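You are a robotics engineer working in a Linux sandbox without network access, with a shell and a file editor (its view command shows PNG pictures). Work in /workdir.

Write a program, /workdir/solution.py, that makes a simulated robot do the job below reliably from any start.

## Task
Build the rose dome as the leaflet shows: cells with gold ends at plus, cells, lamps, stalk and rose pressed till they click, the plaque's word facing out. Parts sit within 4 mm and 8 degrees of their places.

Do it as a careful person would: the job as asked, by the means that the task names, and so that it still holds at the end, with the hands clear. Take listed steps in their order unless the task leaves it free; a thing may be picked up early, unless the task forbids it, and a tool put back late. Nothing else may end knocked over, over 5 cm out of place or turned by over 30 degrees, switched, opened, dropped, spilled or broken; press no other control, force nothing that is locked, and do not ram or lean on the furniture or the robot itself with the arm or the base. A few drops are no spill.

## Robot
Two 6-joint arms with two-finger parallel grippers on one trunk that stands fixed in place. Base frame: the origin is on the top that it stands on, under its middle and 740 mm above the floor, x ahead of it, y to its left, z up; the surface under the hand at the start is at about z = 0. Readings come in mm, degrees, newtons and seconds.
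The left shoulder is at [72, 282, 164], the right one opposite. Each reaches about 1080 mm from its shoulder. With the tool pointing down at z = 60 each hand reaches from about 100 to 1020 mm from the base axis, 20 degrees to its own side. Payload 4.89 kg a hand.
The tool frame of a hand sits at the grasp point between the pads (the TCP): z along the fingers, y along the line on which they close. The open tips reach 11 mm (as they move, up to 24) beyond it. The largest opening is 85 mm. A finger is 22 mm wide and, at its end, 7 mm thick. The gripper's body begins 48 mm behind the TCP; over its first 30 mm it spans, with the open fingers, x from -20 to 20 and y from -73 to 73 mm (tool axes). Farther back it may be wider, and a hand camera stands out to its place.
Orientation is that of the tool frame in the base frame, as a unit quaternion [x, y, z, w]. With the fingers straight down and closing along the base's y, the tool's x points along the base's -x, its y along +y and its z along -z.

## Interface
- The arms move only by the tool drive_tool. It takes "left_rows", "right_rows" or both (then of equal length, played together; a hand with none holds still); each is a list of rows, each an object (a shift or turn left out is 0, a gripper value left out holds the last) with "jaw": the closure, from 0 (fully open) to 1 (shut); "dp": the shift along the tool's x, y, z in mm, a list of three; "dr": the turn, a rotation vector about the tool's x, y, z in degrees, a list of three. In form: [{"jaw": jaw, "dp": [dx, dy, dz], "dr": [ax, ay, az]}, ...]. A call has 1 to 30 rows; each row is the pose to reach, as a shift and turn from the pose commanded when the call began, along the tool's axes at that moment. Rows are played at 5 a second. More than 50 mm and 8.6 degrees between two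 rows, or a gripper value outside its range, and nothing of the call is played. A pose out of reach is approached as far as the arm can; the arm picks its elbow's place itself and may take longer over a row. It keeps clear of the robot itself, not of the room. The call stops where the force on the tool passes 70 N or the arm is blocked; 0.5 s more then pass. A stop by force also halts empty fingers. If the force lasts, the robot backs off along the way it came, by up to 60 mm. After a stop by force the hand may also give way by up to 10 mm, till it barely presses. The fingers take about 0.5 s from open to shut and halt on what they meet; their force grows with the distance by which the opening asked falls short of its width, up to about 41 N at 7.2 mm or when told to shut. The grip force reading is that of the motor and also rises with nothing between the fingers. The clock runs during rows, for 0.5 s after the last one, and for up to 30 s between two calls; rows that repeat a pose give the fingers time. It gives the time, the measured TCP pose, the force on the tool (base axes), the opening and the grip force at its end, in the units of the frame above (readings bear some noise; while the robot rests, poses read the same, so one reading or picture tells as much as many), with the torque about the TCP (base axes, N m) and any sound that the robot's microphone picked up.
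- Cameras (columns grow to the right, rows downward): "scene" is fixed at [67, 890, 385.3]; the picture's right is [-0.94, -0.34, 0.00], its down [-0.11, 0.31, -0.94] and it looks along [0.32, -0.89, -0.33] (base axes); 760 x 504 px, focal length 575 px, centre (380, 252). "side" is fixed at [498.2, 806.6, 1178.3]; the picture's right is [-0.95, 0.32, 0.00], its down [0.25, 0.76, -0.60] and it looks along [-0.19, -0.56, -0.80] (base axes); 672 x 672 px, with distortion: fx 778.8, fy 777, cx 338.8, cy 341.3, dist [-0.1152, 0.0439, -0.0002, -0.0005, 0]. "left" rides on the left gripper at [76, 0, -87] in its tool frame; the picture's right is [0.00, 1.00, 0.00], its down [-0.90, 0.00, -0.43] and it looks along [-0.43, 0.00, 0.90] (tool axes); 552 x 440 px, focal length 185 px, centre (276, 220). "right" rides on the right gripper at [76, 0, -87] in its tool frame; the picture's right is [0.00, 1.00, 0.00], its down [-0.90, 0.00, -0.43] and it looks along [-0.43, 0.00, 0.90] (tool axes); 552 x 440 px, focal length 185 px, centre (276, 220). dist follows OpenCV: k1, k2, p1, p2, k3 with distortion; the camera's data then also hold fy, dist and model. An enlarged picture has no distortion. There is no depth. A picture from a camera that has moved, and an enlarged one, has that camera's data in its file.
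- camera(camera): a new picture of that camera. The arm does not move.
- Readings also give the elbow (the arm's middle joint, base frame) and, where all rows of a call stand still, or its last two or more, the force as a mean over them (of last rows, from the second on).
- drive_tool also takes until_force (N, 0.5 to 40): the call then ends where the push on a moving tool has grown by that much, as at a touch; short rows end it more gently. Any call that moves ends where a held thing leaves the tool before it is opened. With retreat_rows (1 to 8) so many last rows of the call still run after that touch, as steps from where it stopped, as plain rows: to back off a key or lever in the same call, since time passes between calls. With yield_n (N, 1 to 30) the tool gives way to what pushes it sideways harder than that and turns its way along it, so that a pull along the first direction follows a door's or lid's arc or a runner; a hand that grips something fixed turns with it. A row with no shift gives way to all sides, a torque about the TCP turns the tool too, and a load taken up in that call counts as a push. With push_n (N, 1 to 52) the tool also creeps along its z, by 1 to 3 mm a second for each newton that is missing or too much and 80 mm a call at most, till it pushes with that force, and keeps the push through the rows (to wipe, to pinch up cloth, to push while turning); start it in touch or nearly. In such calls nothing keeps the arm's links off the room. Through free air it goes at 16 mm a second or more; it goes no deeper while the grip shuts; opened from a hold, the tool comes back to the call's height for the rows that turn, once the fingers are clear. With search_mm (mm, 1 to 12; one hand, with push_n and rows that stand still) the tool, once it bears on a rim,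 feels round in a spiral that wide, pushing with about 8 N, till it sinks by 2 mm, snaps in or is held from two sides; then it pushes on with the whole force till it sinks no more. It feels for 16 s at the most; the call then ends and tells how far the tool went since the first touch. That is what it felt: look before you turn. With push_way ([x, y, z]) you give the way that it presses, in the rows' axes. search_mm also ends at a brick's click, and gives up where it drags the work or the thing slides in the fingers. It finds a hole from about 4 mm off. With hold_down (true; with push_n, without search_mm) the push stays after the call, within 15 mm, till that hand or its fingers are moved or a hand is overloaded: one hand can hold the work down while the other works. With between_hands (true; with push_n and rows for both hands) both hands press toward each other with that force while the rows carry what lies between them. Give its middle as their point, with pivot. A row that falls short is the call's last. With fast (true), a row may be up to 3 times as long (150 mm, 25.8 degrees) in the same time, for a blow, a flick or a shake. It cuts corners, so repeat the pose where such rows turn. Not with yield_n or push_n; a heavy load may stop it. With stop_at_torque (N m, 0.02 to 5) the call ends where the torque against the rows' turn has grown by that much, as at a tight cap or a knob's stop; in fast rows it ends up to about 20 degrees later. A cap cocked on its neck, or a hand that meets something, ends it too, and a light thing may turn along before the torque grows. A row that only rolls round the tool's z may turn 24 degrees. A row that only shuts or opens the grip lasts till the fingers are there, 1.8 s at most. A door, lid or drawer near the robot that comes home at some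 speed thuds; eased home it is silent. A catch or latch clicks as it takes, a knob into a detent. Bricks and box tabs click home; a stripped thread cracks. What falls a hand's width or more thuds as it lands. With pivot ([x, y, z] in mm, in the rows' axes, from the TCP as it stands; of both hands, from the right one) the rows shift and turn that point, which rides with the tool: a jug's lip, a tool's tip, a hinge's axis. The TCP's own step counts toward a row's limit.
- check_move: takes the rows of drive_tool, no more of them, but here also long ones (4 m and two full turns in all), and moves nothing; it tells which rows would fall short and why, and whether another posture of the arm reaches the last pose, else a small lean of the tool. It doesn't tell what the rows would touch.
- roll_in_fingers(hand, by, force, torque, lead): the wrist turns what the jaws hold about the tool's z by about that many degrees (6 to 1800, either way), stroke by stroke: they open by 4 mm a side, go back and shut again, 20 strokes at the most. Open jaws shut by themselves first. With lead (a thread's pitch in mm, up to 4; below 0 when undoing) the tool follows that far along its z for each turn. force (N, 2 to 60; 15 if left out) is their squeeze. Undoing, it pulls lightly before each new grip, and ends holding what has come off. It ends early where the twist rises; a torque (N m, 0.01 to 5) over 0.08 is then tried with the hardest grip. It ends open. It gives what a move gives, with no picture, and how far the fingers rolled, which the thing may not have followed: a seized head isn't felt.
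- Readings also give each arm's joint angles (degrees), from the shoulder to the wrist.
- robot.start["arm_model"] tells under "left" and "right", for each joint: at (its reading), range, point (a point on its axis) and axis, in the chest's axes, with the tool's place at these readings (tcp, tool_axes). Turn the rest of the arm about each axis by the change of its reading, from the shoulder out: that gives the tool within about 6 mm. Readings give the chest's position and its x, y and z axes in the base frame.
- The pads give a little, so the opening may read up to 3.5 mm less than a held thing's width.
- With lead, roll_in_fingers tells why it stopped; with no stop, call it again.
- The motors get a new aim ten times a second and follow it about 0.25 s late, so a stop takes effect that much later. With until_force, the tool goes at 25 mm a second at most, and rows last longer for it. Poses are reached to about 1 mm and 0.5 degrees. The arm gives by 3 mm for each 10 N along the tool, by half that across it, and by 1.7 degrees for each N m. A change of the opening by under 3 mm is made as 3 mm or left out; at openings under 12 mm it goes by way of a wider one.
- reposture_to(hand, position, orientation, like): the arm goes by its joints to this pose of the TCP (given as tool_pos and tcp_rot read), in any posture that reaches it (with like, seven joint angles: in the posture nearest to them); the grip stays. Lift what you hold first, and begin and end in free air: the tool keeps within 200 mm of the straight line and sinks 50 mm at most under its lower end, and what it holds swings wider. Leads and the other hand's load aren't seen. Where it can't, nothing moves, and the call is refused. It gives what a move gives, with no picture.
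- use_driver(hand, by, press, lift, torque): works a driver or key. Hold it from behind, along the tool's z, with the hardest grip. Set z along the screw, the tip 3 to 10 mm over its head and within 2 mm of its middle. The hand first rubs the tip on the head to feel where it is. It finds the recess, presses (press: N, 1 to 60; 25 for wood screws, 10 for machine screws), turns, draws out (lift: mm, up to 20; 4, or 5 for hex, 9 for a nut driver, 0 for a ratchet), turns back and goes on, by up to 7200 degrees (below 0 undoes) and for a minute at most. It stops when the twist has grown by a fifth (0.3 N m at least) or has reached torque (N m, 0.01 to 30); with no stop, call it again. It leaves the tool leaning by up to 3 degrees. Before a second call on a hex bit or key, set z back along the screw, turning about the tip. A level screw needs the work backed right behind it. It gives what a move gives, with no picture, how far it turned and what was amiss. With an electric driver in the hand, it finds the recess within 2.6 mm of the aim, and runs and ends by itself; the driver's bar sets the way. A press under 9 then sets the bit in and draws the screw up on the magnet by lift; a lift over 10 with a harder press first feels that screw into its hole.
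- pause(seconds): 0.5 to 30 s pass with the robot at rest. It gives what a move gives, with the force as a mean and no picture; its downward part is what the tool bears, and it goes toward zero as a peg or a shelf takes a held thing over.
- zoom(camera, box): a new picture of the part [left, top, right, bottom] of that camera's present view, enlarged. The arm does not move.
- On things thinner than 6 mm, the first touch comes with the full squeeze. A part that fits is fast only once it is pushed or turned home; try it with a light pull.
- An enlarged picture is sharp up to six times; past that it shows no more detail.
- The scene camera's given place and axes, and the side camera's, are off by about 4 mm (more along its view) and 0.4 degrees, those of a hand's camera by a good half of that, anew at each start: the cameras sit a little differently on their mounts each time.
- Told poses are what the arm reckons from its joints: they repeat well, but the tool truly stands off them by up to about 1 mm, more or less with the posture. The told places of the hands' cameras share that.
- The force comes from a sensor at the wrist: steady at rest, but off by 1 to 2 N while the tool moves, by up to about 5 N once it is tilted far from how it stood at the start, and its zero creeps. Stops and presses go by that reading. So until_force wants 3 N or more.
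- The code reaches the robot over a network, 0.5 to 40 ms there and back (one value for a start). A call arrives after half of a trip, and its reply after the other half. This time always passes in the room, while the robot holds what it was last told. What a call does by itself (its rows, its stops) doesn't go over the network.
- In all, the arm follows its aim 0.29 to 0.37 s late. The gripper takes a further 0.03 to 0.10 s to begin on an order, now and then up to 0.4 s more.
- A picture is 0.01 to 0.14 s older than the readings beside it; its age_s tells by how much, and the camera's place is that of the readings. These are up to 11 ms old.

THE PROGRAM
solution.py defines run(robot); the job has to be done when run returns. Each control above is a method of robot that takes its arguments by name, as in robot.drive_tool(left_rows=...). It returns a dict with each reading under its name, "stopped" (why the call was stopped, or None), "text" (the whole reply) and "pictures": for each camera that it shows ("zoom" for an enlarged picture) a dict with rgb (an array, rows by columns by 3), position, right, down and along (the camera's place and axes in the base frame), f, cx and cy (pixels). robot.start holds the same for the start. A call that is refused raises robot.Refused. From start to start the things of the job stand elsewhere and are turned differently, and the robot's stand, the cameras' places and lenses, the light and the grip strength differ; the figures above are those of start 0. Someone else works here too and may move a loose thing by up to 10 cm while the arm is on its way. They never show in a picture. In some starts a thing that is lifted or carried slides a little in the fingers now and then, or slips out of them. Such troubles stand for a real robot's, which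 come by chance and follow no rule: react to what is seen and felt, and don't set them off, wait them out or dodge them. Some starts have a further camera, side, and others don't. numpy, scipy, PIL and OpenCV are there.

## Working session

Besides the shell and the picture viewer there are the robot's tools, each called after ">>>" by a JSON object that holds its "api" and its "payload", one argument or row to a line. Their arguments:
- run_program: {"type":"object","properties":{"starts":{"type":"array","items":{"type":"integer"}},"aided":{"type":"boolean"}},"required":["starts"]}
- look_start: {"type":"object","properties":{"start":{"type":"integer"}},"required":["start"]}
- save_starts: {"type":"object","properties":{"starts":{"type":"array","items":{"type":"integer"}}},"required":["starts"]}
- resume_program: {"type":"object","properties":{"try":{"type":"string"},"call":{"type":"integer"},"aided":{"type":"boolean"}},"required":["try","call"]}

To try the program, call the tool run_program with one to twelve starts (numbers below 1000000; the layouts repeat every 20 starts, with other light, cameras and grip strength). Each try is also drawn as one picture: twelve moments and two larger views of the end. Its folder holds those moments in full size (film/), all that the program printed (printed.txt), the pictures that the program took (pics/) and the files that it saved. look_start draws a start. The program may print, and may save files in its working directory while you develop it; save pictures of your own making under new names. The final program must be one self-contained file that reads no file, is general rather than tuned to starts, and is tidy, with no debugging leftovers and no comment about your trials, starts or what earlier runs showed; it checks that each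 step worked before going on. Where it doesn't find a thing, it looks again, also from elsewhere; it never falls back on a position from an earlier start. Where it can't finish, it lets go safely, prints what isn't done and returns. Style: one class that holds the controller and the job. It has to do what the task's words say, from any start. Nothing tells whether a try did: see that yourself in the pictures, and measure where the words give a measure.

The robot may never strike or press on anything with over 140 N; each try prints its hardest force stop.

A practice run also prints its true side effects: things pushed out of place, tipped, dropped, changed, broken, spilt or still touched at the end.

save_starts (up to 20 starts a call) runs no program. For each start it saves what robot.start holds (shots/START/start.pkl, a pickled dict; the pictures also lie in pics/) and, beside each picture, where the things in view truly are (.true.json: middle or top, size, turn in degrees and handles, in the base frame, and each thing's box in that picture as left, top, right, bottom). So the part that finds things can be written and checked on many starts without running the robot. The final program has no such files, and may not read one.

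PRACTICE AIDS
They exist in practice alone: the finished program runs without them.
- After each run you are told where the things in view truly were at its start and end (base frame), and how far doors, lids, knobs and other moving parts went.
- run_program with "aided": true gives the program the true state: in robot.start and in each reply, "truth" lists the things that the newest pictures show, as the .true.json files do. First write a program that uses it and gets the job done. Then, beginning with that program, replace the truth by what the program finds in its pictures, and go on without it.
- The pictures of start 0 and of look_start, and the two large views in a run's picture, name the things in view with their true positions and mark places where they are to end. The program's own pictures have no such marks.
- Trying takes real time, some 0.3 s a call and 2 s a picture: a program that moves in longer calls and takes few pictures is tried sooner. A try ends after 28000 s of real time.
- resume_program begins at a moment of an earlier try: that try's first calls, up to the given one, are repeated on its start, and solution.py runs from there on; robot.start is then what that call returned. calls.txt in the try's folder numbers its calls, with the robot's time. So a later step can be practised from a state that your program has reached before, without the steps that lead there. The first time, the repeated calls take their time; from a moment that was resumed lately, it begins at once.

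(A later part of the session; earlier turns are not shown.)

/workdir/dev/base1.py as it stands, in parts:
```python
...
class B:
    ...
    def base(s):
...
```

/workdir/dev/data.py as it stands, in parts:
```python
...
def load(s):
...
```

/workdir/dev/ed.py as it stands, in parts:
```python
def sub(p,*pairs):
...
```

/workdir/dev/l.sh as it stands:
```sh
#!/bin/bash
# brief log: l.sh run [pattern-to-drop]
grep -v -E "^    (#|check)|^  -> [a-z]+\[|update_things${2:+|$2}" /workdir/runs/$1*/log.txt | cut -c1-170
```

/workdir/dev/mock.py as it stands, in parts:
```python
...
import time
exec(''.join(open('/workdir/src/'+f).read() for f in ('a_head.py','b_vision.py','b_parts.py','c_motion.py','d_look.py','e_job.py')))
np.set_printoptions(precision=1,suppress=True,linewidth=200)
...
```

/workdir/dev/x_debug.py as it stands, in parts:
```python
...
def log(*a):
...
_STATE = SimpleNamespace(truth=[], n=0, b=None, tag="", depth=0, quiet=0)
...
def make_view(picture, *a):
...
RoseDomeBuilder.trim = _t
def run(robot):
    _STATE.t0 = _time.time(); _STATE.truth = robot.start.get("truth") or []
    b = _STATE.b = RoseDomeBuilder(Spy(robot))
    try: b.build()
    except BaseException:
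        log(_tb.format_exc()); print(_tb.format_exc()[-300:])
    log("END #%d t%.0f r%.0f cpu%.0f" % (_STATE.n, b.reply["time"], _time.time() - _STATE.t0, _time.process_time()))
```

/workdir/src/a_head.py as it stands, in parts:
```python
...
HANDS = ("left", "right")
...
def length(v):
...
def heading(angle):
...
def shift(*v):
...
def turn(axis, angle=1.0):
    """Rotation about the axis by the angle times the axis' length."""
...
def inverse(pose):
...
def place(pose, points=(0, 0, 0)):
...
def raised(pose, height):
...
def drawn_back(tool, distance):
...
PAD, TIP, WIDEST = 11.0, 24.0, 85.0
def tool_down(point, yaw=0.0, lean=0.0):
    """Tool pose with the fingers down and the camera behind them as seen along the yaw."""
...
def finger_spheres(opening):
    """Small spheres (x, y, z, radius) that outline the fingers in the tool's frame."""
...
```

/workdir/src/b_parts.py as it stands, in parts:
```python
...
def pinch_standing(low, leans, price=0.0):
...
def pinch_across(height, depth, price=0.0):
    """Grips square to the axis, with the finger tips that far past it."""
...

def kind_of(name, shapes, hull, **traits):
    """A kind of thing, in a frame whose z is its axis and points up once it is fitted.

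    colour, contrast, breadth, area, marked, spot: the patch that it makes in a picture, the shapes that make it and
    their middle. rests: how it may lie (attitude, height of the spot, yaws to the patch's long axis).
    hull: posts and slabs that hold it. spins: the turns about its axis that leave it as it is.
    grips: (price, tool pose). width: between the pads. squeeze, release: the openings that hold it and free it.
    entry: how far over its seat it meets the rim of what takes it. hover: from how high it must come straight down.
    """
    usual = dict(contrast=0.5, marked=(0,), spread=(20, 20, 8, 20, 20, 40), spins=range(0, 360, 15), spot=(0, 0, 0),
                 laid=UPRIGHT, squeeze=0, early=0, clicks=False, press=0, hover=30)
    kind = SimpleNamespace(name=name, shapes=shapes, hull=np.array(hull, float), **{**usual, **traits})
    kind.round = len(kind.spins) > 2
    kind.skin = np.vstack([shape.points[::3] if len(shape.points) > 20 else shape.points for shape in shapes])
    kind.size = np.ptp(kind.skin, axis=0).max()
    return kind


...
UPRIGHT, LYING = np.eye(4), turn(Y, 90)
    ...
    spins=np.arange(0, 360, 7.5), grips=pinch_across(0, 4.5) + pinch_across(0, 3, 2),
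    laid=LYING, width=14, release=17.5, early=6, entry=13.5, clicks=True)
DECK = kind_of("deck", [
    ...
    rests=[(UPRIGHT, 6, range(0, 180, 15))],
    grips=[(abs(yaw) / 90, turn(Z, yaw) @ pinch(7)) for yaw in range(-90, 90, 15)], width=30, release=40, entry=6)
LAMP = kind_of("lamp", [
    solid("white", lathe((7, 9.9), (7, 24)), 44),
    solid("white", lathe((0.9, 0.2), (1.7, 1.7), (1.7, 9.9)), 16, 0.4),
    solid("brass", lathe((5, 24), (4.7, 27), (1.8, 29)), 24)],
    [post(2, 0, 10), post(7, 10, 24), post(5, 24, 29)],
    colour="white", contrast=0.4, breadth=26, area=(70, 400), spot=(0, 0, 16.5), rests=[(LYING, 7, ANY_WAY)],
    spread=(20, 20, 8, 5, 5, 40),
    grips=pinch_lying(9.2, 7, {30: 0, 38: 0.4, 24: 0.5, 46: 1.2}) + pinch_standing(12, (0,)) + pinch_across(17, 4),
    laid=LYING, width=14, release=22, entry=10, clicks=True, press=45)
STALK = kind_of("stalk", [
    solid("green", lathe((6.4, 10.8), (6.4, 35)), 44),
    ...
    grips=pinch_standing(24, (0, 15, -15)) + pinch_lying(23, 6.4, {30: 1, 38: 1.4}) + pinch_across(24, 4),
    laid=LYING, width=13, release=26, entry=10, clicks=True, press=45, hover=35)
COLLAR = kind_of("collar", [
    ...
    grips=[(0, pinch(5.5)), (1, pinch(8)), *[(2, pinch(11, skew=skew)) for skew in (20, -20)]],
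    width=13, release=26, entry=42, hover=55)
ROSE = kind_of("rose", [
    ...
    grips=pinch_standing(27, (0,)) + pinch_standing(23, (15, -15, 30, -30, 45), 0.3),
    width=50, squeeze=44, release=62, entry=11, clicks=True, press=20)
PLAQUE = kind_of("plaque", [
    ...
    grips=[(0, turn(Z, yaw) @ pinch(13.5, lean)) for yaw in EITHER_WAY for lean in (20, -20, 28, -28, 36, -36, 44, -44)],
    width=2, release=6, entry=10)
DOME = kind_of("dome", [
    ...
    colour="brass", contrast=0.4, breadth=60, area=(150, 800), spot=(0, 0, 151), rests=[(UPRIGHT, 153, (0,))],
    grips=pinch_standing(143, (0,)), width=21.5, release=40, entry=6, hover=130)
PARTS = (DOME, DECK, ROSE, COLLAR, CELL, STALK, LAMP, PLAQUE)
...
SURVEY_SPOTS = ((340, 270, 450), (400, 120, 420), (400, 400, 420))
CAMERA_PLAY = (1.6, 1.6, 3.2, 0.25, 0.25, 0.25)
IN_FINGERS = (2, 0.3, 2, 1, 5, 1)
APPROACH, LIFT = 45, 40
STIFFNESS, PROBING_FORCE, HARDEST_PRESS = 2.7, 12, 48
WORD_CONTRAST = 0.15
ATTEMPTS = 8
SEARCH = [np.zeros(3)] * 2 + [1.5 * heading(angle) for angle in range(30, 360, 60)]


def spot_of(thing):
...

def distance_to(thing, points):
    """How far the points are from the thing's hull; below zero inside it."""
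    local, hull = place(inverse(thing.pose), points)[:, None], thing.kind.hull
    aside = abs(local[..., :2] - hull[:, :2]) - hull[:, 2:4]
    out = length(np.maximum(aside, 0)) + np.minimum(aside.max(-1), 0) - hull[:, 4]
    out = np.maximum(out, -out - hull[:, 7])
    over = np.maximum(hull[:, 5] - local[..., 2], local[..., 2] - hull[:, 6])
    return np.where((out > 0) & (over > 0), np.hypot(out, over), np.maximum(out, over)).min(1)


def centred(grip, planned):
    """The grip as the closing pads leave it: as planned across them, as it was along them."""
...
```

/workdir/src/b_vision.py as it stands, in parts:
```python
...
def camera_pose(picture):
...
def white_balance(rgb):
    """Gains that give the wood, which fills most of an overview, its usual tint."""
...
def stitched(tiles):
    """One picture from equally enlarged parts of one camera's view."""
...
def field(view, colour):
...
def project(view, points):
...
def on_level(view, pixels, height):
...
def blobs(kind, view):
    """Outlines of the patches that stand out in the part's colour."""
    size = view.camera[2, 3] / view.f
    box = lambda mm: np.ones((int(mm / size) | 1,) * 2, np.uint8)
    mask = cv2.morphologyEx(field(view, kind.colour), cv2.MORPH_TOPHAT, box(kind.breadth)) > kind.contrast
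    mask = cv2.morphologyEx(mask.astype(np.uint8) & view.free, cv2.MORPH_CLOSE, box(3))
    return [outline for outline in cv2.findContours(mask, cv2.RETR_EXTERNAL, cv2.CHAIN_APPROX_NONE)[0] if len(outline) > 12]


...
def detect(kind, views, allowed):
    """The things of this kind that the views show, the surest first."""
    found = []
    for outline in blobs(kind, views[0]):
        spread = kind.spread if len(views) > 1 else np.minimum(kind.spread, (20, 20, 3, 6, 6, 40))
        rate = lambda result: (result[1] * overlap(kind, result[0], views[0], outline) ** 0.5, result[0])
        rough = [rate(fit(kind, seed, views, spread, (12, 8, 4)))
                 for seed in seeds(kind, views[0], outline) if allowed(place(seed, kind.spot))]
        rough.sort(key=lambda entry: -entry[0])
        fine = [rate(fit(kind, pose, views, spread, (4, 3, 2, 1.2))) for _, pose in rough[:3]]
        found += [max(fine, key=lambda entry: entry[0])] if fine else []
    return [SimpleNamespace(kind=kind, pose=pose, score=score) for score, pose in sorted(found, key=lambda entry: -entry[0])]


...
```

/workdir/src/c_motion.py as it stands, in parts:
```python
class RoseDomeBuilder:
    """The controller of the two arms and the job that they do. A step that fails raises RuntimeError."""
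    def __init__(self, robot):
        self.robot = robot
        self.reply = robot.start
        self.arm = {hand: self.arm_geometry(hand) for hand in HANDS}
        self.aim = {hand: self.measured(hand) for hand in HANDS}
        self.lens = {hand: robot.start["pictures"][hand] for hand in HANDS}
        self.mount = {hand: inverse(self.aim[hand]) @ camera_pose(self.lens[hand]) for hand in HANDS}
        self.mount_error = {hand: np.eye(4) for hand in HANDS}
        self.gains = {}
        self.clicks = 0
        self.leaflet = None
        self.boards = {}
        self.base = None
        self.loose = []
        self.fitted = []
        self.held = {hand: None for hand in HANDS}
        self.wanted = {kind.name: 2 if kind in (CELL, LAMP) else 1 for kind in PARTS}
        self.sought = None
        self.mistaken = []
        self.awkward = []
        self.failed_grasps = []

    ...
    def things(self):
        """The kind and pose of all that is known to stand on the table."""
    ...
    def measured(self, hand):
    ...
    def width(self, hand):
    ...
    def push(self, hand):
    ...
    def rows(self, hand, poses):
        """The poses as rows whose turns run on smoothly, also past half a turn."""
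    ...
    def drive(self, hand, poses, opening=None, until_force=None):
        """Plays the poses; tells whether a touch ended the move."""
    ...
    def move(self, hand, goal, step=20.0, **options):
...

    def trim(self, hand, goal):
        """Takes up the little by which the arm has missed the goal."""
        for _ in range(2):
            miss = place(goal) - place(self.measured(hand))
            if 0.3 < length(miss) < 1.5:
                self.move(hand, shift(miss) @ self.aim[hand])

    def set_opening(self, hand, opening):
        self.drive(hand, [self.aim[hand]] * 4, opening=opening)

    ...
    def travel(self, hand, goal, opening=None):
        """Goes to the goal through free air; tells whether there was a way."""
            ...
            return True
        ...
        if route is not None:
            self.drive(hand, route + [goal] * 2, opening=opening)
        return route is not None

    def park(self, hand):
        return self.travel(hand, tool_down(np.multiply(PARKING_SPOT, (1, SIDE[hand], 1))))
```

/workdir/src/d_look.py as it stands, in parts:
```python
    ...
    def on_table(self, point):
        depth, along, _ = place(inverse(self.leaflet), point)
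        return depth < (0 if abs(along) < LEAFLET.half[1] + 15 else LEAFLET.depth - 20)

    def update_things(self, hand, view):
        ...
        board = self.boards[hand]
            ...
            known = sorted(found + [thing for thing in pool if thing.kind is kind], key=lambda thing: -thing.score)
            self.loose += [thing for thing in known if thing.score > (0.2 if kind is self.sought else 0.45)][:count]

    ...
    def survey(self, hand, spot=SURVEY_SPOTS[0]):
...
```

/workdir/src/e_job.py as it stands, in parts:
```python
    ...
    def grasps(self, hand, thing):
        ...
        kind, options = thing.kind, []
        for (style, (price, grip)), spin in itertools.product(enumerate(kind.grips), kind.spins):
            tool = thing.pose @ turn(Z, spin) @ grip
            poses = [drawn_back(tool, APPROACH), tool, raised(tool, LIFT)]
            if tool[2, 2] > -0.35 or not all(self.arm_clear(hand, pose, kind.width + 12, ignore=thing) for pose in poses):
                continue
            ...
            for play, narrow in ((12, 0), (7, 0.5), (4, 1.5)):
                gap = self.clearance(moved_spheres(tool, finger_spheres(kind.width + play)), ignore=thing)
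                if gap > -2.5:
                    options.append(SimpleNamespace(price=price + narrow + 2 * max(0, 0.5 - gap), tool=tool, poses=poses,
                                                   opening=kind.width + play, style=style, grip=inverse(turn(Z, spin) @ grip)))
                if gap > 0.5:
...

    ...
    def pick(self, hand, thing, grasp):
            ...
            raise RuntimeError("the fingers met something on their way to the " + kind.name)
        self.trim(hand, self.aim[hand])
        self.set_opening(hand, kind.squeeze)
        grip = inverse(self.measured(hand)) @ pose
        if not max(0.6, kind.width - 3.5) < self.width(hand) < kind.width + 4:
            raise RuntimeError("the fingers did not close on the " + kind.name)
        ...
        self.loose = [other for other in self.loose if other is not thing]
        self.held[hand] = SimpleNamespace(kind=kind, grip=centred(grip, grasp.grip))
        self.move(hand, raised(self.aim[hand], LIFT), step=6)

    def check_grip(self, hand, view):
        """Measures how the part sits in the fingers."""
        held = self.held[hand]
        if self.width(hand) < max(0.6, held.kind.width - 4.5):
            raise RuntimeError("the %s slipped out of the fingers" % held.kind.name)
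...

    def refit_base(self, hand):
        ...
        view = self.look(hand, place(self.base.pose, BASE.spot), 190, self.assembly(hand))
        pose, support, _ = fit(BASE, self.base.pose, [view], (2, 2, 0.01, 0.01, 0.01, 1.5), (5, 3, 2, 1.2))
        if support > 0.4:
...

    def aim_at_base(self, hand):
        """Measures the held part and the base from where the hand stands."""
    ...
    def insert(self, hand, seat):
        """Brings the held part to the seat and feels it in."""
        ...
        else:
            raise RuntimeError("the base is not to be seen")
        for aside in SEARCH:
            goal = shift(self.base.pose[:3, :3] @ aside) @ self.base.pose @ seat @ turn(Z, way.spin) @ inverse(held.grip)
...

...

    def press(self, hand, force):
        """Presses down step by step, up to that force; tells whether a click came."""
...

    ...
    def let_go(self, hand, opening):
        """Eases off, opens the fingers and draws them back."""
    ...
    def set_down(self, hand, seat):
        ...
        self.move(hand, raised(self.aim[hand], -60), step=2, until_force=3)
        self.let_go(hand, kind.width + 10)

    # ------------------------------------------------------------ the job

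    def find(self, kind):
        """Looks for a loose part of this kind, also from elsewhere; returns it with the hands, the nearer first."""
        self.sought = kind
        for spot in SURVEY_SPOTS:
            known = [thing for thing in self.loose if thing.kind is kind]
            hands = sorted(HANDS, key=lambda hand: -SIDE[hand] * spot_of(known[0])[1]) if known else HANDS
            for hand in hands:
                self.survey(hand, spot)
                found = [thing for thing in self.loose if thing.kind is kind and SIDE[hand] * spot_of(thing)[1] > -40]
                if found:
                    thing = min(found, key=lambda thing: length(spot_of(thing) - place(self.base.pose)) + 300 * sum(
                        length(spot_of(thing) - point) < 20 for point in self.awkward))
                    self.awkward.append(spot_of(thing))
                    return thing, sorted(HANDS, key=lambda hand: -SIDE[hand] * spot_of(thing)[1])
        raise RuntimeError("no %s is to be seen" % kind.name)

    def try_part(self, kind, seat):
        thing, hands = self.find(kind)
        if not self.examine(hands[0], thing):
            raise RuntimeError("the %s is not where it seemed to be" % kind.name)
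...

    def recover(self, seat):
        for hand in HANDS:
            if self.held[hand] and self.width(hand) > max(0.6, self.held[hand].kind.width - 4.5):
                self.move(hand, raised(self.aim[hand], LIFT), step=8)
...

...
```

```bash
cd /workdir; ls runs/028_start36/pics | wc -l; ls runs/028_start36/pics | tail -8; grep -n "update_things" runs/028_start36/log.txt | tail -3; cat dev/vis.py dev/data.py
```

```text
382
757_zoom.json
757_zoom.png
758_zoom.json
758_zoom.png
759_zoom.json
759_zoom.png
760_zoom.json
760_zoom.png
611:#695 t833 r815 update_things left 
616:#701 t835 r818 update_things left 
621:#707 t837 r821 update_things left 
import sys;sys.path.insert(0,'/workdir/dev')
from data import *
exec(''.join(open('/workdir/src/'+f).read() for f in ('a_head.py','b_vision.py','b_parts.py')))
np.set_printoptions(precision=2,suppress=True,linewidth=200)
KINDS={'base':BASE,'cell':CELL,'lamp':LAMP,'deck':DECK,'stalk':STALK,'collar':COLLAR,'rose head':ROSE,'plaque':PLAQUE,'clear':DOME}
def true_pose(tag,t):
    c=np.array(t['centre']);T=shift(c)@turn(Z,t['yaw'])
    if tag=='base': return T@shift(0,13.5,-15)
    if tag=='cell': return T@turn(Y,90)
    if tag=='lamp': return T@turn(X,90)@shift(0,0,-14.5)
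    return T@shift(0,0,-t['size'][2]/2)
def gains(d,h): return white_balance(np.hstack([p['rgb'] for p in d['pics'] if p['tag']=='tile' and p['hand']==h]))
def groups(d,tag,h=None):
    G={}
    for p in d['pics']:
        if p['tag']==tag and h in (None,p['hand']): G.setdefault(tuple(p['P']),[]).append(p)
    return list(G.values())
def views(pics,g,corr=np.eye(4)):
    V=[make_view(p,g,camera_pose(p)@corr) for p in pics]
    for v,p in zip(V,pics): v.rgb=p['rgb']
    return V
def overlay(kind,pose,v,col=(255,0,255),im=None):
    im=v.rgb.copy() if im is None else im
    for sh,pt,px,n in contour(kind,pose,v):
        for q in px: cv2.circle(im,tuple(np.round(q*8).astype(int)),9,col,-1,cv2.LINE_AA,3)
    return im
MOUNT=(1.6,1.6,3.2,.25,.25,.25)
def calib(d,h):
    pics=groups(d,'base',h)[0];V=views(pics,gains(d,h))
    T=true_pose('base',pics[0]['thing'])
    pose,s,c=fit(BASE,T,V,(20,20,.5,.1,.1,20),(8,5,3,2,1.5,1.2,1.2),MOUNT)
    return pose,s,c,V,T
def err(pose,T,kind):
    return np.r_[place(pose,kind.spot)-place(T,kind.spot),angle_between(pose[:3,2],T[:3,2]),wrap(bearing(pose[:3,0])-bearing(T[:3,0]))]

def cal(s,d=None):
    import os
    f=f'/tmp/cal{s}.pkl'
    if not os.path.exists(f):
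        d=d or load(s);pickle.dump({h:(calib(d,h)[2],gains(d,h)) for h in HANDS},open(f,'wb'))
    return pickle.load(open(f,'rb'))
def items_for(tag,ss=None,keep=lambda t:True):
    out=[]
    for s in ss or starts():
        d=load(s);C=cal(s,d)
        for pics in groups(d,tag):
            if not keep(pics[0]['thing']) or (s==28 and tag=='clear'): continue
            c,g=C[pics[0]['hand']];T=true_pose(tag,pics[0]['thing'])
            out.append(dict(V=views(pics,g,c),T=T,pose=T,s=s,t=pics[0]['thing']))
    return out
def stitch(tiles):
    f=tiles[0]['f'];cx=max(t['cx'] for t in tiles);cy=max(t['cy'] for t in tiles)
    W=int(max(cx-t['cx'] for t in tiles))+552;H=int(max(cy-t['cy'] for t in tiles))+440
    im=np.zeros((H,W,3),np.uint8)
    for t in tiles: im=cv2.warpAffine(t['rgb'],np.float32([[1,0,cx-t['cx']],[0,1,cy-t['cy']]]),(W,H),im,cv2.INTER_LINEAR,cv2.BORDER_TRANSPARENT)
    return dict(tiles[0],rgb=im,cx=cx,cy=cy)
import pickle,glob,cv2,numpy as np,sys
sys.path.insert(0,'/workdir/dev')
from sheet import sheet
def starts(): return sorted({int(f.split('start')[1].split('/')[0]) for f in glob.glob('/workdir/runs/01[5-9]_start*/survey.pkl')})
def load(s):
    d=pickle.load(open(sorted(glob.glob(f'/workdir/runs/01[5-9]_start{s}/survey.pkl'))[-1],'rb'))
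    for p in d['pics']: p['rgb']=cv2.imdecode(p['rgb'],1)
    return d
```

```bash
cd /workdir; df -h /workdir | tail -1; python3 - <<'EOF'
import sys;sys.path.insert(0,'/workdir/dev')
from vis import *
import json
def pic(f):
    j=json.load(open(f+'.json'));j['rgb']=cv2.imread(f+'.png')[...,::-1].copy();return j
P=[pic('runs/028_start36/pics/%d_zoom'%k) for k in (757,758,759,760)]
print({k:v for k,v in P[0].items() if k!='rgb'})
st=stitched(P)
cv2.imwrite('/tmp/a.png',st['rgb'][...,::-1])
v=make_view(st,white_balance(st['rgb']),camera_pose(st))
for o in blobs(LAMP,v):
    m=o[:,0].mean(0);print(m,on_level(v,m,11),cv2.contourArea(o))
EOF
```

```text
/dev/vda        252G  2.9G   79G   4% /
{'position': [258.3, 270.9, 537.4], 'right': [-0.0052, 1.0, 0.003], 'down': [0.9008, 0.0033, 0.4343], 'along': [0.4343, 0.0049, -0.9008], 'f': 646.0, 'cx': 548.4, 'cy': 768.3, 'age_s': 0.05}
[408.33 868.73] [622.14 137.89  11.  ] 4.5
[378.18 869.06] [622.62 108.4   11.  ] 101.5
[166.  866.4] [620.15 -97.83  11.  ] 18.5
[1001.3   867.52] [618.89 718.56  11.  ] 32.5
[294.32 867.74] [621.33  26.78  11.  ] 50.5
[186.35 867.87] [621.81 -78.45  11.  ] 150.5
[ 13.61 867.  ] [ 621.32 -246.14   11.  ] 224.5
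[819.51 862.18] [613.22 539.01  11.  ] 577.0
[332.81 841.38] [590.96  68.52  11.  ] 8.0
[318.84 843.52] [593.41  54.82  11.  ] 727.5
[184.93 834.98] [584.28 -70.89  11.  ] 757.5
[ 13.42 836.52] [ 586.54 -234.06   11.  ] 810.5
[ 24.5 810. ] [ 557.56 -213.56   11.  ] 0.0
[396.23 797.26] [542.84 133.74  11.  ] 6.5
[187.78 798.86] [545.21 -58.96  11.  ] 1062.0
[ 23.9  801.69] [ 548.74 -211.07   11.  ] 702.0
[328.14 797.14] [542.95  70.9   11.  ] 624.5
[1090.08  757.76] [500.22 761.87  11.  ] 86.5
[1062.45  738.2 ] [481.22 730.2   11.  ] 120.0
[1067.67  719.5 ] [463.45 728.51  11.  ] 14.0
[146.   682.44] [432.93 -67.8   11.  ] 21.0
[138.14 698.45] [447.32 -78.33  11.  ] 1080.0
[1090.38  672.72] [420.98 732.71  11.  ] 242.0
[122.15 622.  ] [381.6  -73.59  11.  ] 32.0
[111.03 617.11] [377.66 -81.49  11.  ] 352.5
[184.43 632.97] [390.39 -25.12  11.  ] 1142.5
[ 73.91 613.62] [ 374.97 -110.66   11.  ] 1522.0
[107.5  548.63] [324.57 -68.95  11.  ] 14.0
[101.44 531.69] [312.17 -69.99  11.  ] 49.0
[433.74 538.04] [315.55 184.63  11.  ] 1564.5
[565.68 530.49] [309.56 286.38  11.  ] 2101.0
[576.17 463.17] [262.73 293.32  11.  ] 35.5
[532.24 461.64] [261.87 260.94  11.  ] 44.5
[453.36 459.36] [260.66 202.97  11.  ] 47.5
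[577.29 432.29] [242.51 293.64  11.  ] 17.5
[532.85 429.15] [240.67 261.49  11.  ] 48.5
[452.07 427.  ] [239.6  203.27  11.  ] 50.0
[407.54 425.54] [238.84 171.27  11.  ] 48.0
[863.82 191.76] [106.32 471.76  11.  ] 8.5
[709.8  187.38] [104.76 373.91  11.  ] 482.0
[714.74 160.44] [ 91.76 375.5   11.  ] 22.5
[868.93 164.59] [ 93.14 472.08  11.  ] 562.0
[748.58  74.56] [ 52.52 391.11  11.  ] 158.0
[957.5   48.73] [ 40.61 512.78  11.  ] 8.0
[503.84  58.17] [ 46.35 245.3   11.  ] 803.5
[40.15 34.02] [ 37.84 -24.99  11.  ] 117.0
[1032.71    4.76] [ 22.03 551.1   11.  ] 106.5
[889.59   4.54] [ 22.48 468.38  11.  ] 83.5
[732.79   4.97] [ 23.24 377.88  11.  ] 38.5
[415.79   4.32] [ 24.16 195.14  11.  ] 43.0
[153.18   2.88] [24.55 44.22 11.  ] 12.5
[43.    2.62] [ 24.86 -19.01  11.  ] 11.0
[9.43 5.14] [ 26.01 -38.64  11.  ] 109.5
```

View /tmp/a.png

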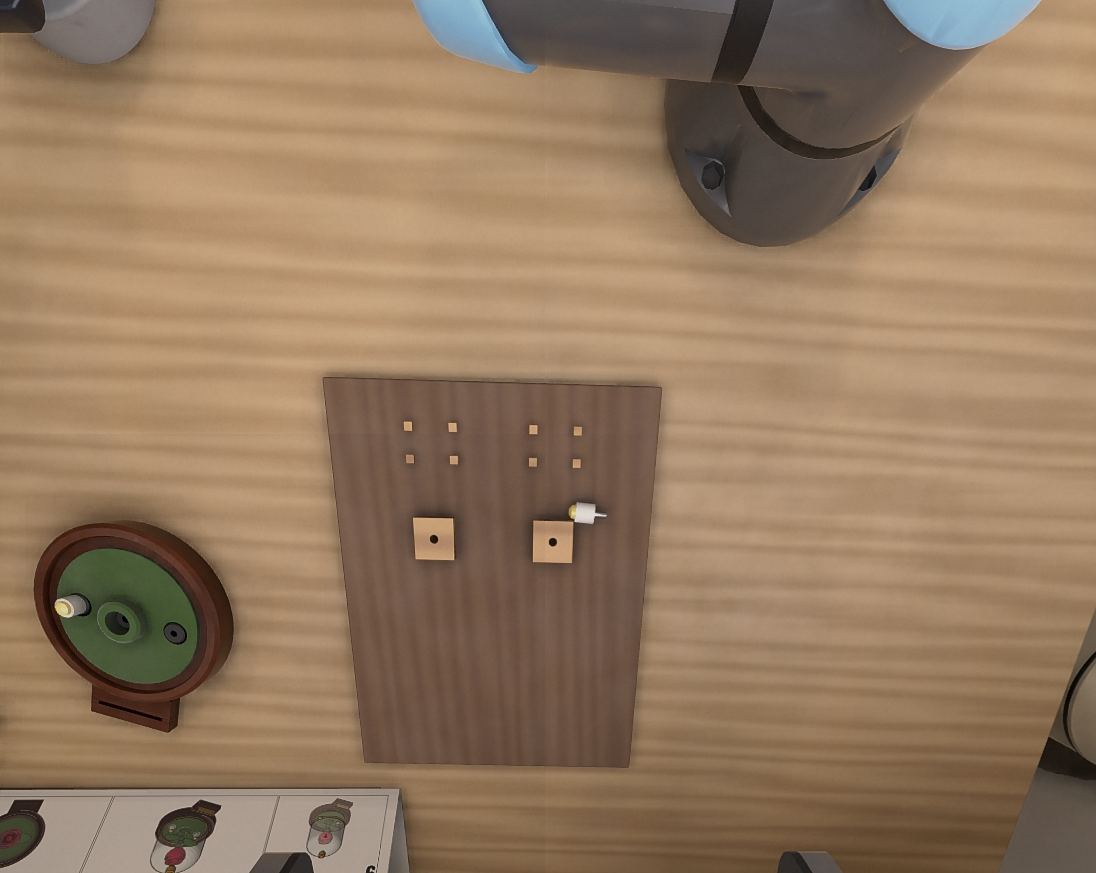

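```bash
cd /workdir; cat > /tmp/e.py <<'EOF'
import sys,re;sys.path.insert(0,'/workdir/dev')
from ed import sub
# vision: several thresholds, duplicates dropped
sub('b_vision.py',"""    mask = cv2.morphologyEx(field(view, kind.colour), cv2.MORPH_TOPHAT, box(kind.breadth)) > kind.contrast
    mask = cv2.morphologyEx(mask.astype(np.uint8) & view.free, cv2.MORPH_CLOSE, box(3))
    return [outline for outline in cv2.findContours(mask, cv2.RETR_EXTERNAL, cv2.CHAIN_APPROX_NONE)[0] if len(outline) > 12]
""","""    relief = cv2.morphologyEx(field(view, kind.colour), cv2.MORPH_TOPHAT, box(kind.breadth))
    for contrast in kind.contrasts:
        mask = cv2.morphologyEx((relief > contrast).astype(np.uint8) & view.free, cv2.MORPH_CLOSE, box(3))
        yield from (outline for outline in cv2.findContours(mask, cv2.RETR_EXTERNAL, cv2.CHAIN_APPROX_NONE)[0] if len(outline) > 12)
""","""    return [SimpleNamespace(kind=kind, pose=pose, score=score) for score, pose in sorted(found, key=lambda entry: -entry[0])]
""","""    things = []
    for score, pose in sorted(found, key=lambda entry: -entry[0]):
        if all(length(place(pose, kind.spot) - place(other.pose, kind.spot)) > 10 for other in things):
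            things.append(SimpleNamespace(kind=kind, pose=pose, score=score))
    return things
""")
s=open('/workdir/src/b_parts.py').read()
s=s.replace('"white", contrast=0.4','"white", contrasts=(0.4, 0.9)').replace('contrast=0.4','contrasts=(0.4,)').replace('contrast=0.5','contrasts=(0.5,)').replace('colour, contrast, breadth','colour, contrasts, breadth')
open('/workdir/src/b_parts.py','w').write(s)
sub('b_parts.py',
'''def kind_of(name''','''def pinch_ends(size, depth, aside):
    """Grips of a rod by its two ends, with the pads' middle that far beside its axis."""
    tool = shift(0, aside, size / 2) @ drawn_back(tool_down((0, 0, 0), 0, 90), TIP - depth)
    return [(2.5, tool @ turn(Z, roll), size) for roll in (90, -90)]


def kind_of(name''',
"    kind.round = len","    kind.grips = [(*grip, kind.width)[:3] for grip in kind.grips]\n    kind.round = len",
"laid=UPRIGHT, squeeze=0,","grips=(), laid=UPRIGHT, squeeze=0, feel=4,",
"""+ pinch_standing(12, (0,)) + pinch_across(17, 4),
""","""+ pinch_standing(12, (0,))
    + pinch_across(17, 4) + pinch_across(11, 4, 1) + pinch_across(23, 4, 1) + pinch_ends(29, 4, 6) + pinch_ends(29, 4, -6),
""",
"entry=10, clicks=True, press=45)","entry=10, inside=7, clicks=True, feel=10, press=45)",
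"entry=10, clicks=True, press=45, hover","entry=10, inside=7, clicks=True, feel=10, press=45, hover",
"entry=13.5,","entry=13.5, inside=8.5,",
"release=40, entry=6)","release=40, entry=6, inside=3)",
"entry=42,","entry=42, inside=3,",
"entry=11,","entry=11, inside=7.5,",
"release=6, entry=10)","release=6, entry=10, inside=3.5)",
"entry=6, hover=130","entry=6, inside=3, hover=130",
"IN_FINGERS = (2, 0.3, 2,","IN_FINGERS = (2, 0.8, 2,",
"STIFFNESS, PROBING_FORCE, HARDEST_PRESS = 2.7, 12, 48","STIFFNESS, HARDEST_PRESS = 2.7, 48",
"ATTEMPTS = 8\n","ATTEMPTS = 10\n",
"SEARCH = [np.zeros(3)] * 2 + [1.5 * heading(angle) for angle in range(30, 360, 60)]\n","")
s=open('/workdir/src/c_motion.py').read()
a=s.index("    def trim(");b=s.index("    def set_opening(")
s=s[:a]+'''    def feel(self, hand, force):
        """Pushes down and feels round in a spiral; tells whether the held part sank in."""
        self.reply = self.robot.drive_tool(**{hand + "_rows": self.rows(hand, [self.aim[hand]] * 3)},
                                           push_n=force, search_mm=4, push_way=(-self.aim[hand][2, :3]).tolist())
        self.clicks += "snap" in str(self.reply.get("heard", ""))
        self.aim[hand] = self.measured(hand)
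        return "it sank" in str(self.reply["stopped"])

'''+s[b:]
open('/workdir/src/c_motion.py','w').write(s)
sub('c_motion.py',"""            self.drive(hand, route + [goal] * 2, opening=opening)
""","""            self.drive(hand, route + [goal] * 2, opening=opening)
            if length(place(self.measured(hand)) - place(goal)) > 2:
                self.aim[hand] = self.measured(hand)
                self.move(hand, goal)
""")
s=open('/workdir/src/e_job.py').read()
a=s.index("        for aside in SEARCH:");b=s.index("    def press(self")
s=s[:a]+'''        for _ in range(3):
            goal = self.base.pose @ seat @ turn(Z, way.spin) @ inverse(held.grip)
            above = max(kind.entry + 3, self.aim[hand][2, 3] - goal[2, 3])
            self.move(hand, raised(goal, above), step=5)
            if not self.move(hand, raised(goal, kind.entry + 3), step=5, until_force=4):
                self.move(hand, raised(goal, -3), step=1.2, until_force=4)
            if self.went_in(hand, kind, goal):
                return
            self.move(hand, raised(self.aim[hand], 15 + self.push(hand) / STIFFNESS), step=3)
            self.aim_at_base(hand)
        raise RuntimeError("the %s does not go into its place" % kind.name)

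    def went_in(self, hand, kind, goal):
        """Gets the part that has just touched past the rim and presses it as hard as it may; tells whether it is in."""
        height = lambda: self.measured(hand)[2, 3] - goal[2, 3]
        clicks = self.clicks
        inside = height() < kind.inside or (height() < kind.entry + 5 and self.feel(hand, kind.feel))
        if inside and self.clicks == clicks:
            self.press(hand, kind.press)
        return self.clicks > clicks or height() < kind.inside

'''+s[b:]
a=s.index("    def find(self, kind):");b=s.index("    def try_part(")
s=s[:a]+'''    def find(self, kind):
        """Looks for a loose part of this kind, also from elsewhere, and picks the handiest."""
        self.sought = kind
        tried = lambda thing: sum(length(spot_of(thing) - point) < 20 for point in self.tried)
        known = lambda least: sorted((thing for thing in self.loose if thing.kind is kind and thing.score > least),
                                     key=lambda thing: length(spot_of(thing) - place(self.base.pose)) + 300 * tried(thing))
        for spot in SURVEY_SPOTS:
            hands = hands_for(known(SURE)[0]) if known(SURE) else HANDS
            self.survey(hands[0], spot)
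            if not known(SURE) or hands_for(known(SURE)[0]) != hands:
                self.survey(hands[1], spot)
            for thing in known(SURE) or known(0):
                self.tried.append(spot_of(thing))
                return thing
        raise RuntimeError("no %s is to be seen" % kind.name)

'''+s[b:]
open('/workdir/src/e_job.py','w').write(s)
sub('e_job.py',"        self.trim(hand, self.aim[hand])\n","",
"""        thing, hands = self.find(kind)
""","""        thing = self.find(kind)
        hands = hands_for(thing)
""",
"for (style, (price, grip)), spin","for (style, (price, grip, width)), spin",
"pose, kind.width + 12, ignore","pose, width + 12, ignore",
"finger_spheres(kind.width + play)","finger_spheres(width + play)",
"opening=kind.width + play, style=style, grip=","opening=width + play, style=style, width=width,\n                                                   grip=",
"if not max(0.6, kind.width - 3.5) < self.width(hand) < kind.width + 4:","if not max(0.6, grasp.width - 3.5) < self.width(hand) < grasp.width + 4:",
"SimpleNamespace(kind=kind, grip=centred(grip, grasp.grip))","SimpleNamespace(kind=kind, grip=centred(grip, grasp.grip), width=self.width(hand))",
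"if self.width(hand) < max(0.6, held.kind.width - 4.5):","if not self.holding(hand):",
"    def check_grip(","""    def holding(self, hand):
        return self.held[hand] is not None and self.width(hand) > max(0.6, self.held[hand].width - 7)

    def check_grip(""",
"if self.held[hand] and self.width(hand) > max(0.6, self.held[hand].kind.width - 4.5):","if self.holding(hand):",
"""        self.let_go(hand, kind.width + 10)
""","""        self.loose.append(SimpleNamespace(kind=kind, pose=self.measured(hand) @ self.held[hand].grip, score=1.0))
        self.let_go(hand, self.width(hand) + 10)
""",
"(2, 2, 0.01, 0.01, 0.01, 1.5), (5, 3, 2, 1.2))","(3, 3, 0.01, 0.01, 0.01, 2), (8, 5, 3, 2, 1.2))")
sub('c_motion.py',"self.awkward = []","self.tried = []")
sub('d_look.py',"(0.2 if kind is self.sought else 0.45)","(0.25 if kind is self.sought else SURE)",
"""        return depth < (0 if""","""        in_reach = abs(point[1]) < 650 and all(length((point - arm.foot)[:2]) > 110 for arm in self.arm.values())
        return in_reach and depth < (0 if""")
sub('b_parts.py',"WORD_CONTRAST = 0.15","SURE, WORD_CONTRAST = 0.45, 0.15",
"def distance_to(",'''def hands_for(thing):
    """Both hands, the nearer first."""
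    return HANDS if spot_of(thing)[1] > 0 else HANDS[::-1]


def distance_to(''')
s=open('/workdir/dev/x_debug.py').read()
a=s.index("_trim = ");b=s.index("def run(robot):")
s=s[:a]+'''_feel = RoseDomeBuilder.feel
def _f(self, hand, force):
    t = self.reply["time"]; r = _feel(self, hand, force)
    log("  feel %.0fs" % (self.reply["time"] - t), [v for k, v in self.reply.items() if "first touch" in k], str(self.reply["stopped"]).split("): ")[-1][:120] if not r or "now the measured" not in self.reply["stopped"] else "sank"); return r
RoseDomeBuilder.feel = _f
_update = RoseDomeBuilder.update_things
def _u(self, hand, view):
    _update(self, hand, view)
    im = view.rgb.copy()
    for t in self.loose + ([self.base] if self.base else []):
        q = project(view, spot_of(t)); cv2.putText(im, "%s %.2f" % (t.kind.name, t.score), tuple(np.clip(q + 8, -2000, 2000).astype(int).tolist()), 0, 0.5, (255, 0, 255), 1)
    cv2.imwrite("s%04d_%s.jpg" % (_STATE.n, hand), im[..., ::-1])
RoseDomeBuilder.update_things = _u
'''+s[b:]
open('/workdir/dev/x_debug.py','w').write(s)
EOF
python3 /tmp/e.py; ./mk.sh x_debug.py; python3 dev/mock.py 27 34 37
```

```text
1404 solution.py
27 ce:3.4 ce:2.9 de:0.6 la:NONE(67) la:NONE(49) st:0.0 co:0.4 ro:0.0 pl:1.7 do:0.0 5s
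34 ce:6.7 ce:3.3 de:0.5 la:2.6 la:NONE(9) st:0.0 co:0.3 ro:0.0 pl:1.5 do:0.0 5s
37 ce:9.5 ce:3.5 de:0.8 la:NONE(64) la:NONE(6) st:0.0 co:0.3 ro:0.0 pl:1.6 do:0.0 4s
```

>>> {"api": "run_program", "payload": {
  "starts": [7,34,26],
  "aided": true
}}

```text
start 7: the program ran to its end; ended at 661 s after 473 calls; force stops 0; side effects: none; picture: runs/031_start7/film.png
truly, at the start (base frame, mm): dome base middle [306.0, 0.0, 15.0], turned 58.0 degrees; moss deck middle [489.0, 360.0, 17.0], turned 158.0 degrees; rose leaf collar middle [310.0, -313.0, 17.0], turned -112.0 degrees; brass plaque middle [249.0, -309.0, 22.0], turned -90.0 degrees; clear dome middle [440.0, -249.0, 88.0], turned -109.0 degrees; battery cell middle [251.0, 335.0, 15.0], turned -90.0 degrees; battery cell middle [251.0, 245.0, 15.0], turned -90.0 degrees; lamp plug middle [312.0, 202.0, 15.0], turned -164.0 degrees; lamp plug middle [512.0, 214.0, 15.0], turned -105.0 degrees; rose stalk middle [329.0, -195.0, 48.0], turned -90.0 degrees; velvet rose head middle [217.0, -189.0, 35.0], turned 111.0 degrees; rose dome leaflet middle [635.0, 5.0, 133.0], turned -90.0 degrees; rose dome parts board middle [360.0, 290.0, 10.0], turned -90.0 degrees; rose dome trimmings board middle [354.0, -270.0, 11.0], turned -90.0 degrees
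truly, at the end (base frame, mm): dome base middle [302.0, 6.0, 15.0], turned 58.0 degrees; moss deck middle [291.0, 14.0, 33.0], turned 57.0 degrees; rose leaf collar middle [310.0, -313.0, 17.0], turned -112.0 degrees; brass plaque middle [249.0, -309.0, 22.0], turned -90.0 degrees; clear dome middle [440.0, -249.0, 88.0], turned -109.0 degrees; battery cell middle [314.0, -2.0, 13.0], turned 57.0 degrees; battery cell middle [267.0, 28.0, 14.0], turned 58.0 degrees; lamp plug middle [271.0, -18.0, 35.0], turned 105.0 degrees; lamp plug middle [310.0, 44.0, 39.0], turned 127.0 degrees; rose stalk middle [329.0, -195.0, 48.0], turned -90.0 degrees; velvet rose head middle [217.0, -189.0, 35.0], turned 111.0 degrees; rose dome leaflet middle [635.0, 5.0, 133.0], turned -90.0 degrees; rose dome trimmings board middle [354.0, -270.0, 11.0], turned -90.0 degrees
the left hand was stopped: stopped in row 8 (left hand): the held thing left the tool; the commanded pose is now the measured one
the fingers met something on their way to the lamp
the left hand was stopped: out of reach
the lamp is not where it seemed to be
the lamp is not where it seemed to be
the lamp is not where it seemed to be
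the lamp is not where it seemed to be
the lamp is not where it seemed to be
the lamp is not where it seemed to be
the lamp is not where it seemed to be
in run
    try: b.build()
         ~~~~~~~^^
  File "solution.py", line 1296, in build
    self.fit_part(kind, seat)
    ~~~~~~~~~~~~~^^^^^^^^^^^^
  File "solution.py", line 1285, in fit_part
    raise RuntimeError("the %s could not be fitted" % kind.name)
RuntimeError: the lamp could not be fitted

start 34: the program ran to its end; ended at 697 s after 525 calls; force stops 0; side effects: none; picture: runs/031_start34/film.png
truly, at the start (base frame, mm): dome base middle [334.0, -33.0, 15.0], turned -170.0 degrees; moss deck middle [462.0, 362.0, 17.0], turned 53.0 degrees; rose leaf collar middle [388.0, -238.0, 17.0], turned -16.0 degrees; brass plaque middle [182.0, -312.0, 22.0], turned -94.0 degrees; clear dome middle [430.0, -374.0, 86.0], turned 75.0 degrees; battery cell middle [205.0, 367.0, 15.0], turned -92.0 degrees; battery cell middle [203.0, 277.0, 15.0], turned -92.0 degrees; lamp plug middle [235.0, 207.0, 15.0], turned 4.0 degrees; lamp plug middle [242.0, 387.0, 15.0], turned 134.0 degrees; rose stalk middle [270.0, -203.0, 48.0], turned -94.0 degrees; velvet rose head middle [188.0, -154.0, 35.0], turned 142.0 degrees; rose dome leaflet middle [591.0, 8.0, 133.0], turned -90.0 degrees; rose dome trimmings board middle [290.0, -279.0, 11.0], turned -94.0 degrees; rose dome parts board middle [313.0, 319.0, 10.0], turned -92.0 degrees
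truly, at the end (base frame, mm): dome base middle [331.0, -32.0, 15.0], turned -171.0 degrees; moss deck middle [332.0, -45.0, 33.0], turned 9.0 degrees; rose leaf collar middle [333.0, -46.0, 63.0], turned 9.0 degrees; brass plaque middle [319.0, 39.0, 20.0], turned -171.0 degrees; clear dome middle [334.0, -45.0, 104.0], turned 129.0 degrees; battery cell middle [329.0, -18.0, 13.0], turned -170.0 degrees; battery cell middle [338.0, -73.0, 14.0], turned -170.0 degrees; lamp plug middle [369.0, -40.0, 36.0], turned 84.0 degrees; lamp plug middle [298.0, -51.0, 36.0], turned -48.0 degrees; rose stalk middle [333.0, -46.0, 58.0], turned -68.0 degrees; velvet rose head middle [334.0, -46.0, 112.0], turned 136.0 degrees

start 26: the program ran to its end; ended at 937 s after 820 calls; force stops 0; side effects: none; picture: runs/031_start26/film.png
truly, at the start (base frame, mm): dome base middle [290.0, -11.0, 15.0], turned 8.0 degrees; moss deck middle [395.0, 337.0, 17.0], turned -108.0 degrees; rose leaf collar middle [258.0, -466.0, 10.0], turned 164.0 degrees; brass plaque middle [214.0, -368.0, 22.0], turned -91.0 degrees; clear dome middle [446.0, -374.0, 88.0], turned 159.0 degrees; battery cell middle [210.0, 296.0, 15.0], turned -93.0 degrees; battery cell middle [205.0, 206.0, 15.0], turned -93.0 degrees; lamp plug middle [267.0, 144.0, 15.0], turned 51.0 degrees; lamp plug middle [287.0, 344.0, 15.0], turned 102.0 degrees; rose stalk middle [296.0, -255.0, 48.0], turned -91.0 degrees; velvet rose head middle [134.0, -238.0, 27.0], turned -105.0 degrees; rose dome leaflet middle [591.0, -42.0, 133.0], turned -89.0 degrees; rose dome trimmings board middle [319.0, -330.0, 11.0], turned -91.0 degrees; rose dome parts board middle [316.0, 246.0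, 10.0], turned -93.0 degrees
truly, at the end (base frame, mm): dome base middle [290.0, -10.0, 15.0], turned 12.0 degrees; moss deck middle [286.0, 2.0, 33.0], turned -169.0 degrees; rose leaf collar middle [258.0, -466.0, 10.0], turned 164.0 degrees; brass plaque middle [214.0, -368.0, 22.0], turned -91.0 degrees; clear dome middle [446.0, -374.0, 88.0], turned 159.0 degrees; battery cell middle [293.0, -25.0, 14.0], turned 13.0 degrees; battery cell middle [281.0, 30.0, 14.0], turned 12.0 degrees; lamp plug middle [252.0, -5.0, 35.0], turned 44.0 degrees; lamp plug middle [322.0, 10.0, 35.0], turned 115.0 degrees; rose stalk middle [287.0, 3.0, 57.0], turned -63.0 degrees; velvet rose head middle [134.0, -238.0, 27.0], turned -105.0 degrees; rose dome trimmings board middle [319.0, -330.0, 11.0], turned -91.0 degrees
the collar can't be taken as it lies
the collar can't be taken as it lies
the collar can't be taken as it lies
the collar can't be taken as it lies
the collar can't be taken as it lies
the collar can't be taken as it lies
the collar can't be taken as it lies
the collar can't be taken as it lies
the collar can't be taken as it lies
the collar can't be taken as it lies
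 run
    try: b.build()
         ~~~~~~~^^
  File "solution.py", line 1296, in build
    self.fit_part(kind, seat)
    ~~~~~~~~~~~~~^^^^^^^^^^^^
  File "solution.py", line 1285, in fit_part
    raise RuntimeError("the %s could not be fitted" % kind.name)
RuntimeError: the collar could not be fitted
```

```bash
cd /workdir; for s in 7 34 26; do echo "=== $s"; dev/l.sh 031_start$s | grep -E "went_in|feel|!!|confirm|END|set_down|Error" | cut -c1-140; done
```

```text
=== 7
  feel 10s [[0.8, -0.2, -1.8]] sank
  went_in cell touch 10.22 end 3.22 F 1.3 off [ 0.5 -0.3] True
  #94 confirm cell sup 0.79 moved [-0.1 -0.1  0.6] [-0.4 -0.1  0.1] [271.7  24.7  13.6] err [-0.3  1.7 -0.4] tilt 89.9/9
  !! pick the left hand was stopped: stopped in row 8 (left hand): the held thing left the tool; the commanded pose is now the measured one
  !! try_part the left hand was stopped: stopped in row 8 (left hand): the held thing left the tool; the commanded pose is now the measured 
  feel 4s [[0.3, -1.3, -6.0]] sank
  went_in cell touch 11.7 end 5.3 F 0.6 off [ 0.2 -0.3] True
  #182 confirm cell sup 0.77 moved [-0.   0.   0.8] [ 0.5  0.1 -0. ] [317.   -3.8  13.5] err [-0.   2.2  0.5] tilt 90.1/30
  feel 4s [[0.6, -0.3, -6.1]] sank
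  went_in deck touch 5.74 end -0.26 F 1.0 off [ 1.2 -0.7] True
  #224 confirm deck sup 0.93 moved [ 0.3  0.4 -0. ] [-0.  -0.2  0.1] [292.4  11.4  33. ] err [-0.6  1.4 -0. ] tilt 0.2/0 dyaw 0.4
  feel 4s [[-0.7, -1.8, -5.1]] sank
  went_in lamp touch 9.48 end -0.12 F 15.1 off [-1.8 -2. ] True
  #272 confirm lamp sup 0.62 moved [-0.8 -1.1  0.1] [ 0.6 -0.6  0.1] [275.4 -19.7  34.6] err [ 2.4  1.3 -0.4] tilt 0.9/2
  !! pick the fingers met something on their way to the lamp
  !! try_part the fingers met something on their way to the lamp
#320 t463 r364 set_down left 
  feel 17s [[-1.9, 4.3, -7.0]] None
  went_in lamp touch 9.61 end 2.51 F 9.3 off [-3.7  4.5] True
  !! let_go the left hand was stopped: out of reach
  !! try_part the left hand was stopped: out of reach
  !! try_part the lamp is not where it seemed to be
  !! try_part the lamp is not where it seemed to be
  !! try_part the lamp is not where it seemed to be
  !! try_part the lamp is not where it seemed to be
  !! try_part the lamp is not where it seemed to be
  !! try_part the lamp is not where it seemed to be
  !! try_part the lamp is not where it seemed to be
    raise RuntimeError("the %s could not be fitted" % kind.name)
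RuntimeError: the lamp could not be fitted
END #473 t661 r555 cpu52
=== 34
  feel 12s [[-4.2, 2.0, -4.4]] sank
  went_in cell touch 10.55 end 0.65 F 0.2 off [-4.5  1.8] True
  #88 confirm cell sup 0.81 moved [ 0.  -0.1 -0.1] [-0.7  1.1  0.1] [336.1 -69.1  13.5] err [-0.9  0.9 -0.5] tilt 91.1/6
  went_in cell touch 5.21 end 5.21 F 2.5 off [0.3 0.2] True
  #155 confirm cell sup 0.77 moved [-0.  -0.2  0.7] [-0.7  0.2 -0. ] [328.8 -15.9  13.5] err [-0.2  0.1  0.5] tilt 90.2/13
  went_in deck touch -0.1 end -0.1 F 1.0 off [-0.4  0.6] True
  #197 confirm deck sup 0.87 moved [ 0.2 -0.8 -0. ] [-0.4  0.1  0. ] [332.3 -42.8  33. ] err [-0.7  0.2 -0. ] tilt 0.4/0 dyaw -0.1
  went_in lamp touch 6.42 end 0.12 F 18.9 off [-0.6 -0.7] True
  #241 confirm lamp sup 0.64 moved [-1.1 -0.   0.2] [-0.2 -0.3  0.2] [371.1 -37.2  34.7] err [ 2.1  1.8 -1.3] tilt 0.3/2
#268 t371 r305 set_down left 
  went_in lamp touch 5.55 end 0.65 F 10.2 off [-0.8  0.6] True
  #321 confirm lamp sup 0.73 moved [-0.6  1.2  0.3] [-1.1 -0.1  0.1] [298.8 -51.3  34.8] err [ 1.8 -1.3 -1.2] tilt 1.1/1
  feel 4s [[-0.1, 0.5, -7.0]] sank
  went_in stalk touch 10.1 end 0.2 F 9.7 off [0.3 0.9] True
  #365 confirm stalk sup 0.13 moved [-0.2 -0.8  0. ] [-0.1 -0.4  0. ] [334.2 -43.7  58. ] err [1.2 1.3 0. ] tilt 0.4/1
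  went_in collar touch 1.32 end 1.32 F 0.5 off [0.5 0.4] True
  #403 confirm collar sup 0.35 moved [-1.1 -0.1  0.1] [-0.1  0.3  0.2] [334.9 -44.   63.1] err [ 1.9  1.  -0.9] tilt 0.3/0 dyaw 0.0
  went_in rose touch 5.68 end 0.88 F 6.3 off [0.  0.8] True
  #444 confirm rose sup 0.75 moved [-0.7 -0.5  0. ] [ 0.1 -0.   0. ] [334.9 -43.9 112. ] err [0.9 1.1 0. ] tilt 0.1/1
  went_in plaque touch 0.49 end 0.49 F 1.1 off [0.1 0.7] True
  #484 confirm plaque sup 0.95 moved [0.5 0.6 0. ] [ 2.1  0.3 -0. ] [319.8  39.3  20. ] err [0.8 0.3 0. ] tilt 2.2/0 dyaw -0.2
  went_in dome touch 1.53 end 1.33 F 3.2 off [-0.2  1.2] True
  #523 confirm dome sup 0.83 moved [-0.8 -0.2  0.2] [ 0.4 -0.1  0.2] [335.3 -45.1 104.2] err [ 1.3 -0.1  0.2] tilt 0.4/0
END #525 t697 r630 cpu40
=== 26
  went_in cell touch 6.52 end 6.52 F 0.4 off [-0.2 -0.1] True
  #90 confirm cell sup 0.8 moved [-0.2 -0.   0.8] [-0.3 -0.2 -0. ] [284.3  29.5  13.7] err [ 0.3 -0.5 -0.3] tilt 89.8/9
  went_in cell touch 4.39 end 4.39 F 2.6 off [ 1.6 -0.1] True
  #143 confirm cell sup 0.81 moved [-0.1  0.   0.4] [-1.  -0.1 -0. ] [292.4 -23.5  13.6] err [ 0.4 -0.5 -0.4] tilt 89.9/3
  went_in deck touch 0.98 end 0.98 F 0.9 off [0.2 0.2] True
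  #185 confirm deck sup 0.84 moved [0.1 0.2 0.1] [ 0.4 -0.3 -0.7] [287.7   3.9  33.1] err [-0.3 -1.1  0.1] tilt 0.5/0 dyaw -1.2
  feel 5s [[-1.8, 2.6, -5.2]] sank
  went_in lamp touch 9.94 end 0.24 F 14.6 off [-1.8  3. ] True
  #228 confirm lamp sup 0.66 moved [-0.   0.1  0.1] [0.3 0.1 0. ] [253.2  -2.6  34.6] err [ 0.2 -2.6 -0.4] tilt 0.3/1
  feel 17s [[-0.1, -1.5, -4.8]] None
  went_in lamp touch 7.02 end 1.32 F 7.0 off [-0.1 -1.4] True
  #279 confirm lamp sup 0.82 moved [ 0.4 -0.3  0.1] [ 0.2  0.2 -0. ] [322.1   9.   34.6] err [ 0.1 -1.  -0.4] tilt 0.3/1
  went_in stalk touch 5.69 end -1.01 F 11.0 off [-0.1 -0.1] True
  #326 confirm stalk sup 0.18 moved [-0.  -0.2 -0. ] [ 0.3 -0.5  0. ] [285.8   2.3  58. ] err [-1.2 -0.7  1. ] tilt 0.5/1
  !! try_part the collar can't be taken as it lies
  !! try_part the collar can't be taken as it lies
  !! try_part the collar can't be taken as it lies
  !! try_part the collar can't be taken as it lies
  !! try_part the collar can't be taken as it lies
  !! try_part the collar can't be taken as it lies
  !! try_part the collar can't be taken as it lies
  !! try_part the collar can't be taken as it lies
  !! try_part the collar can't be taken as it lies
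  !! try_part the collar can't be taken as it lies
    raise RuntimeError("the %s could not be fitted" % kind.name)
RuntimeError: the collar could not be fitted
END #820 t937 r851 cpu74
```

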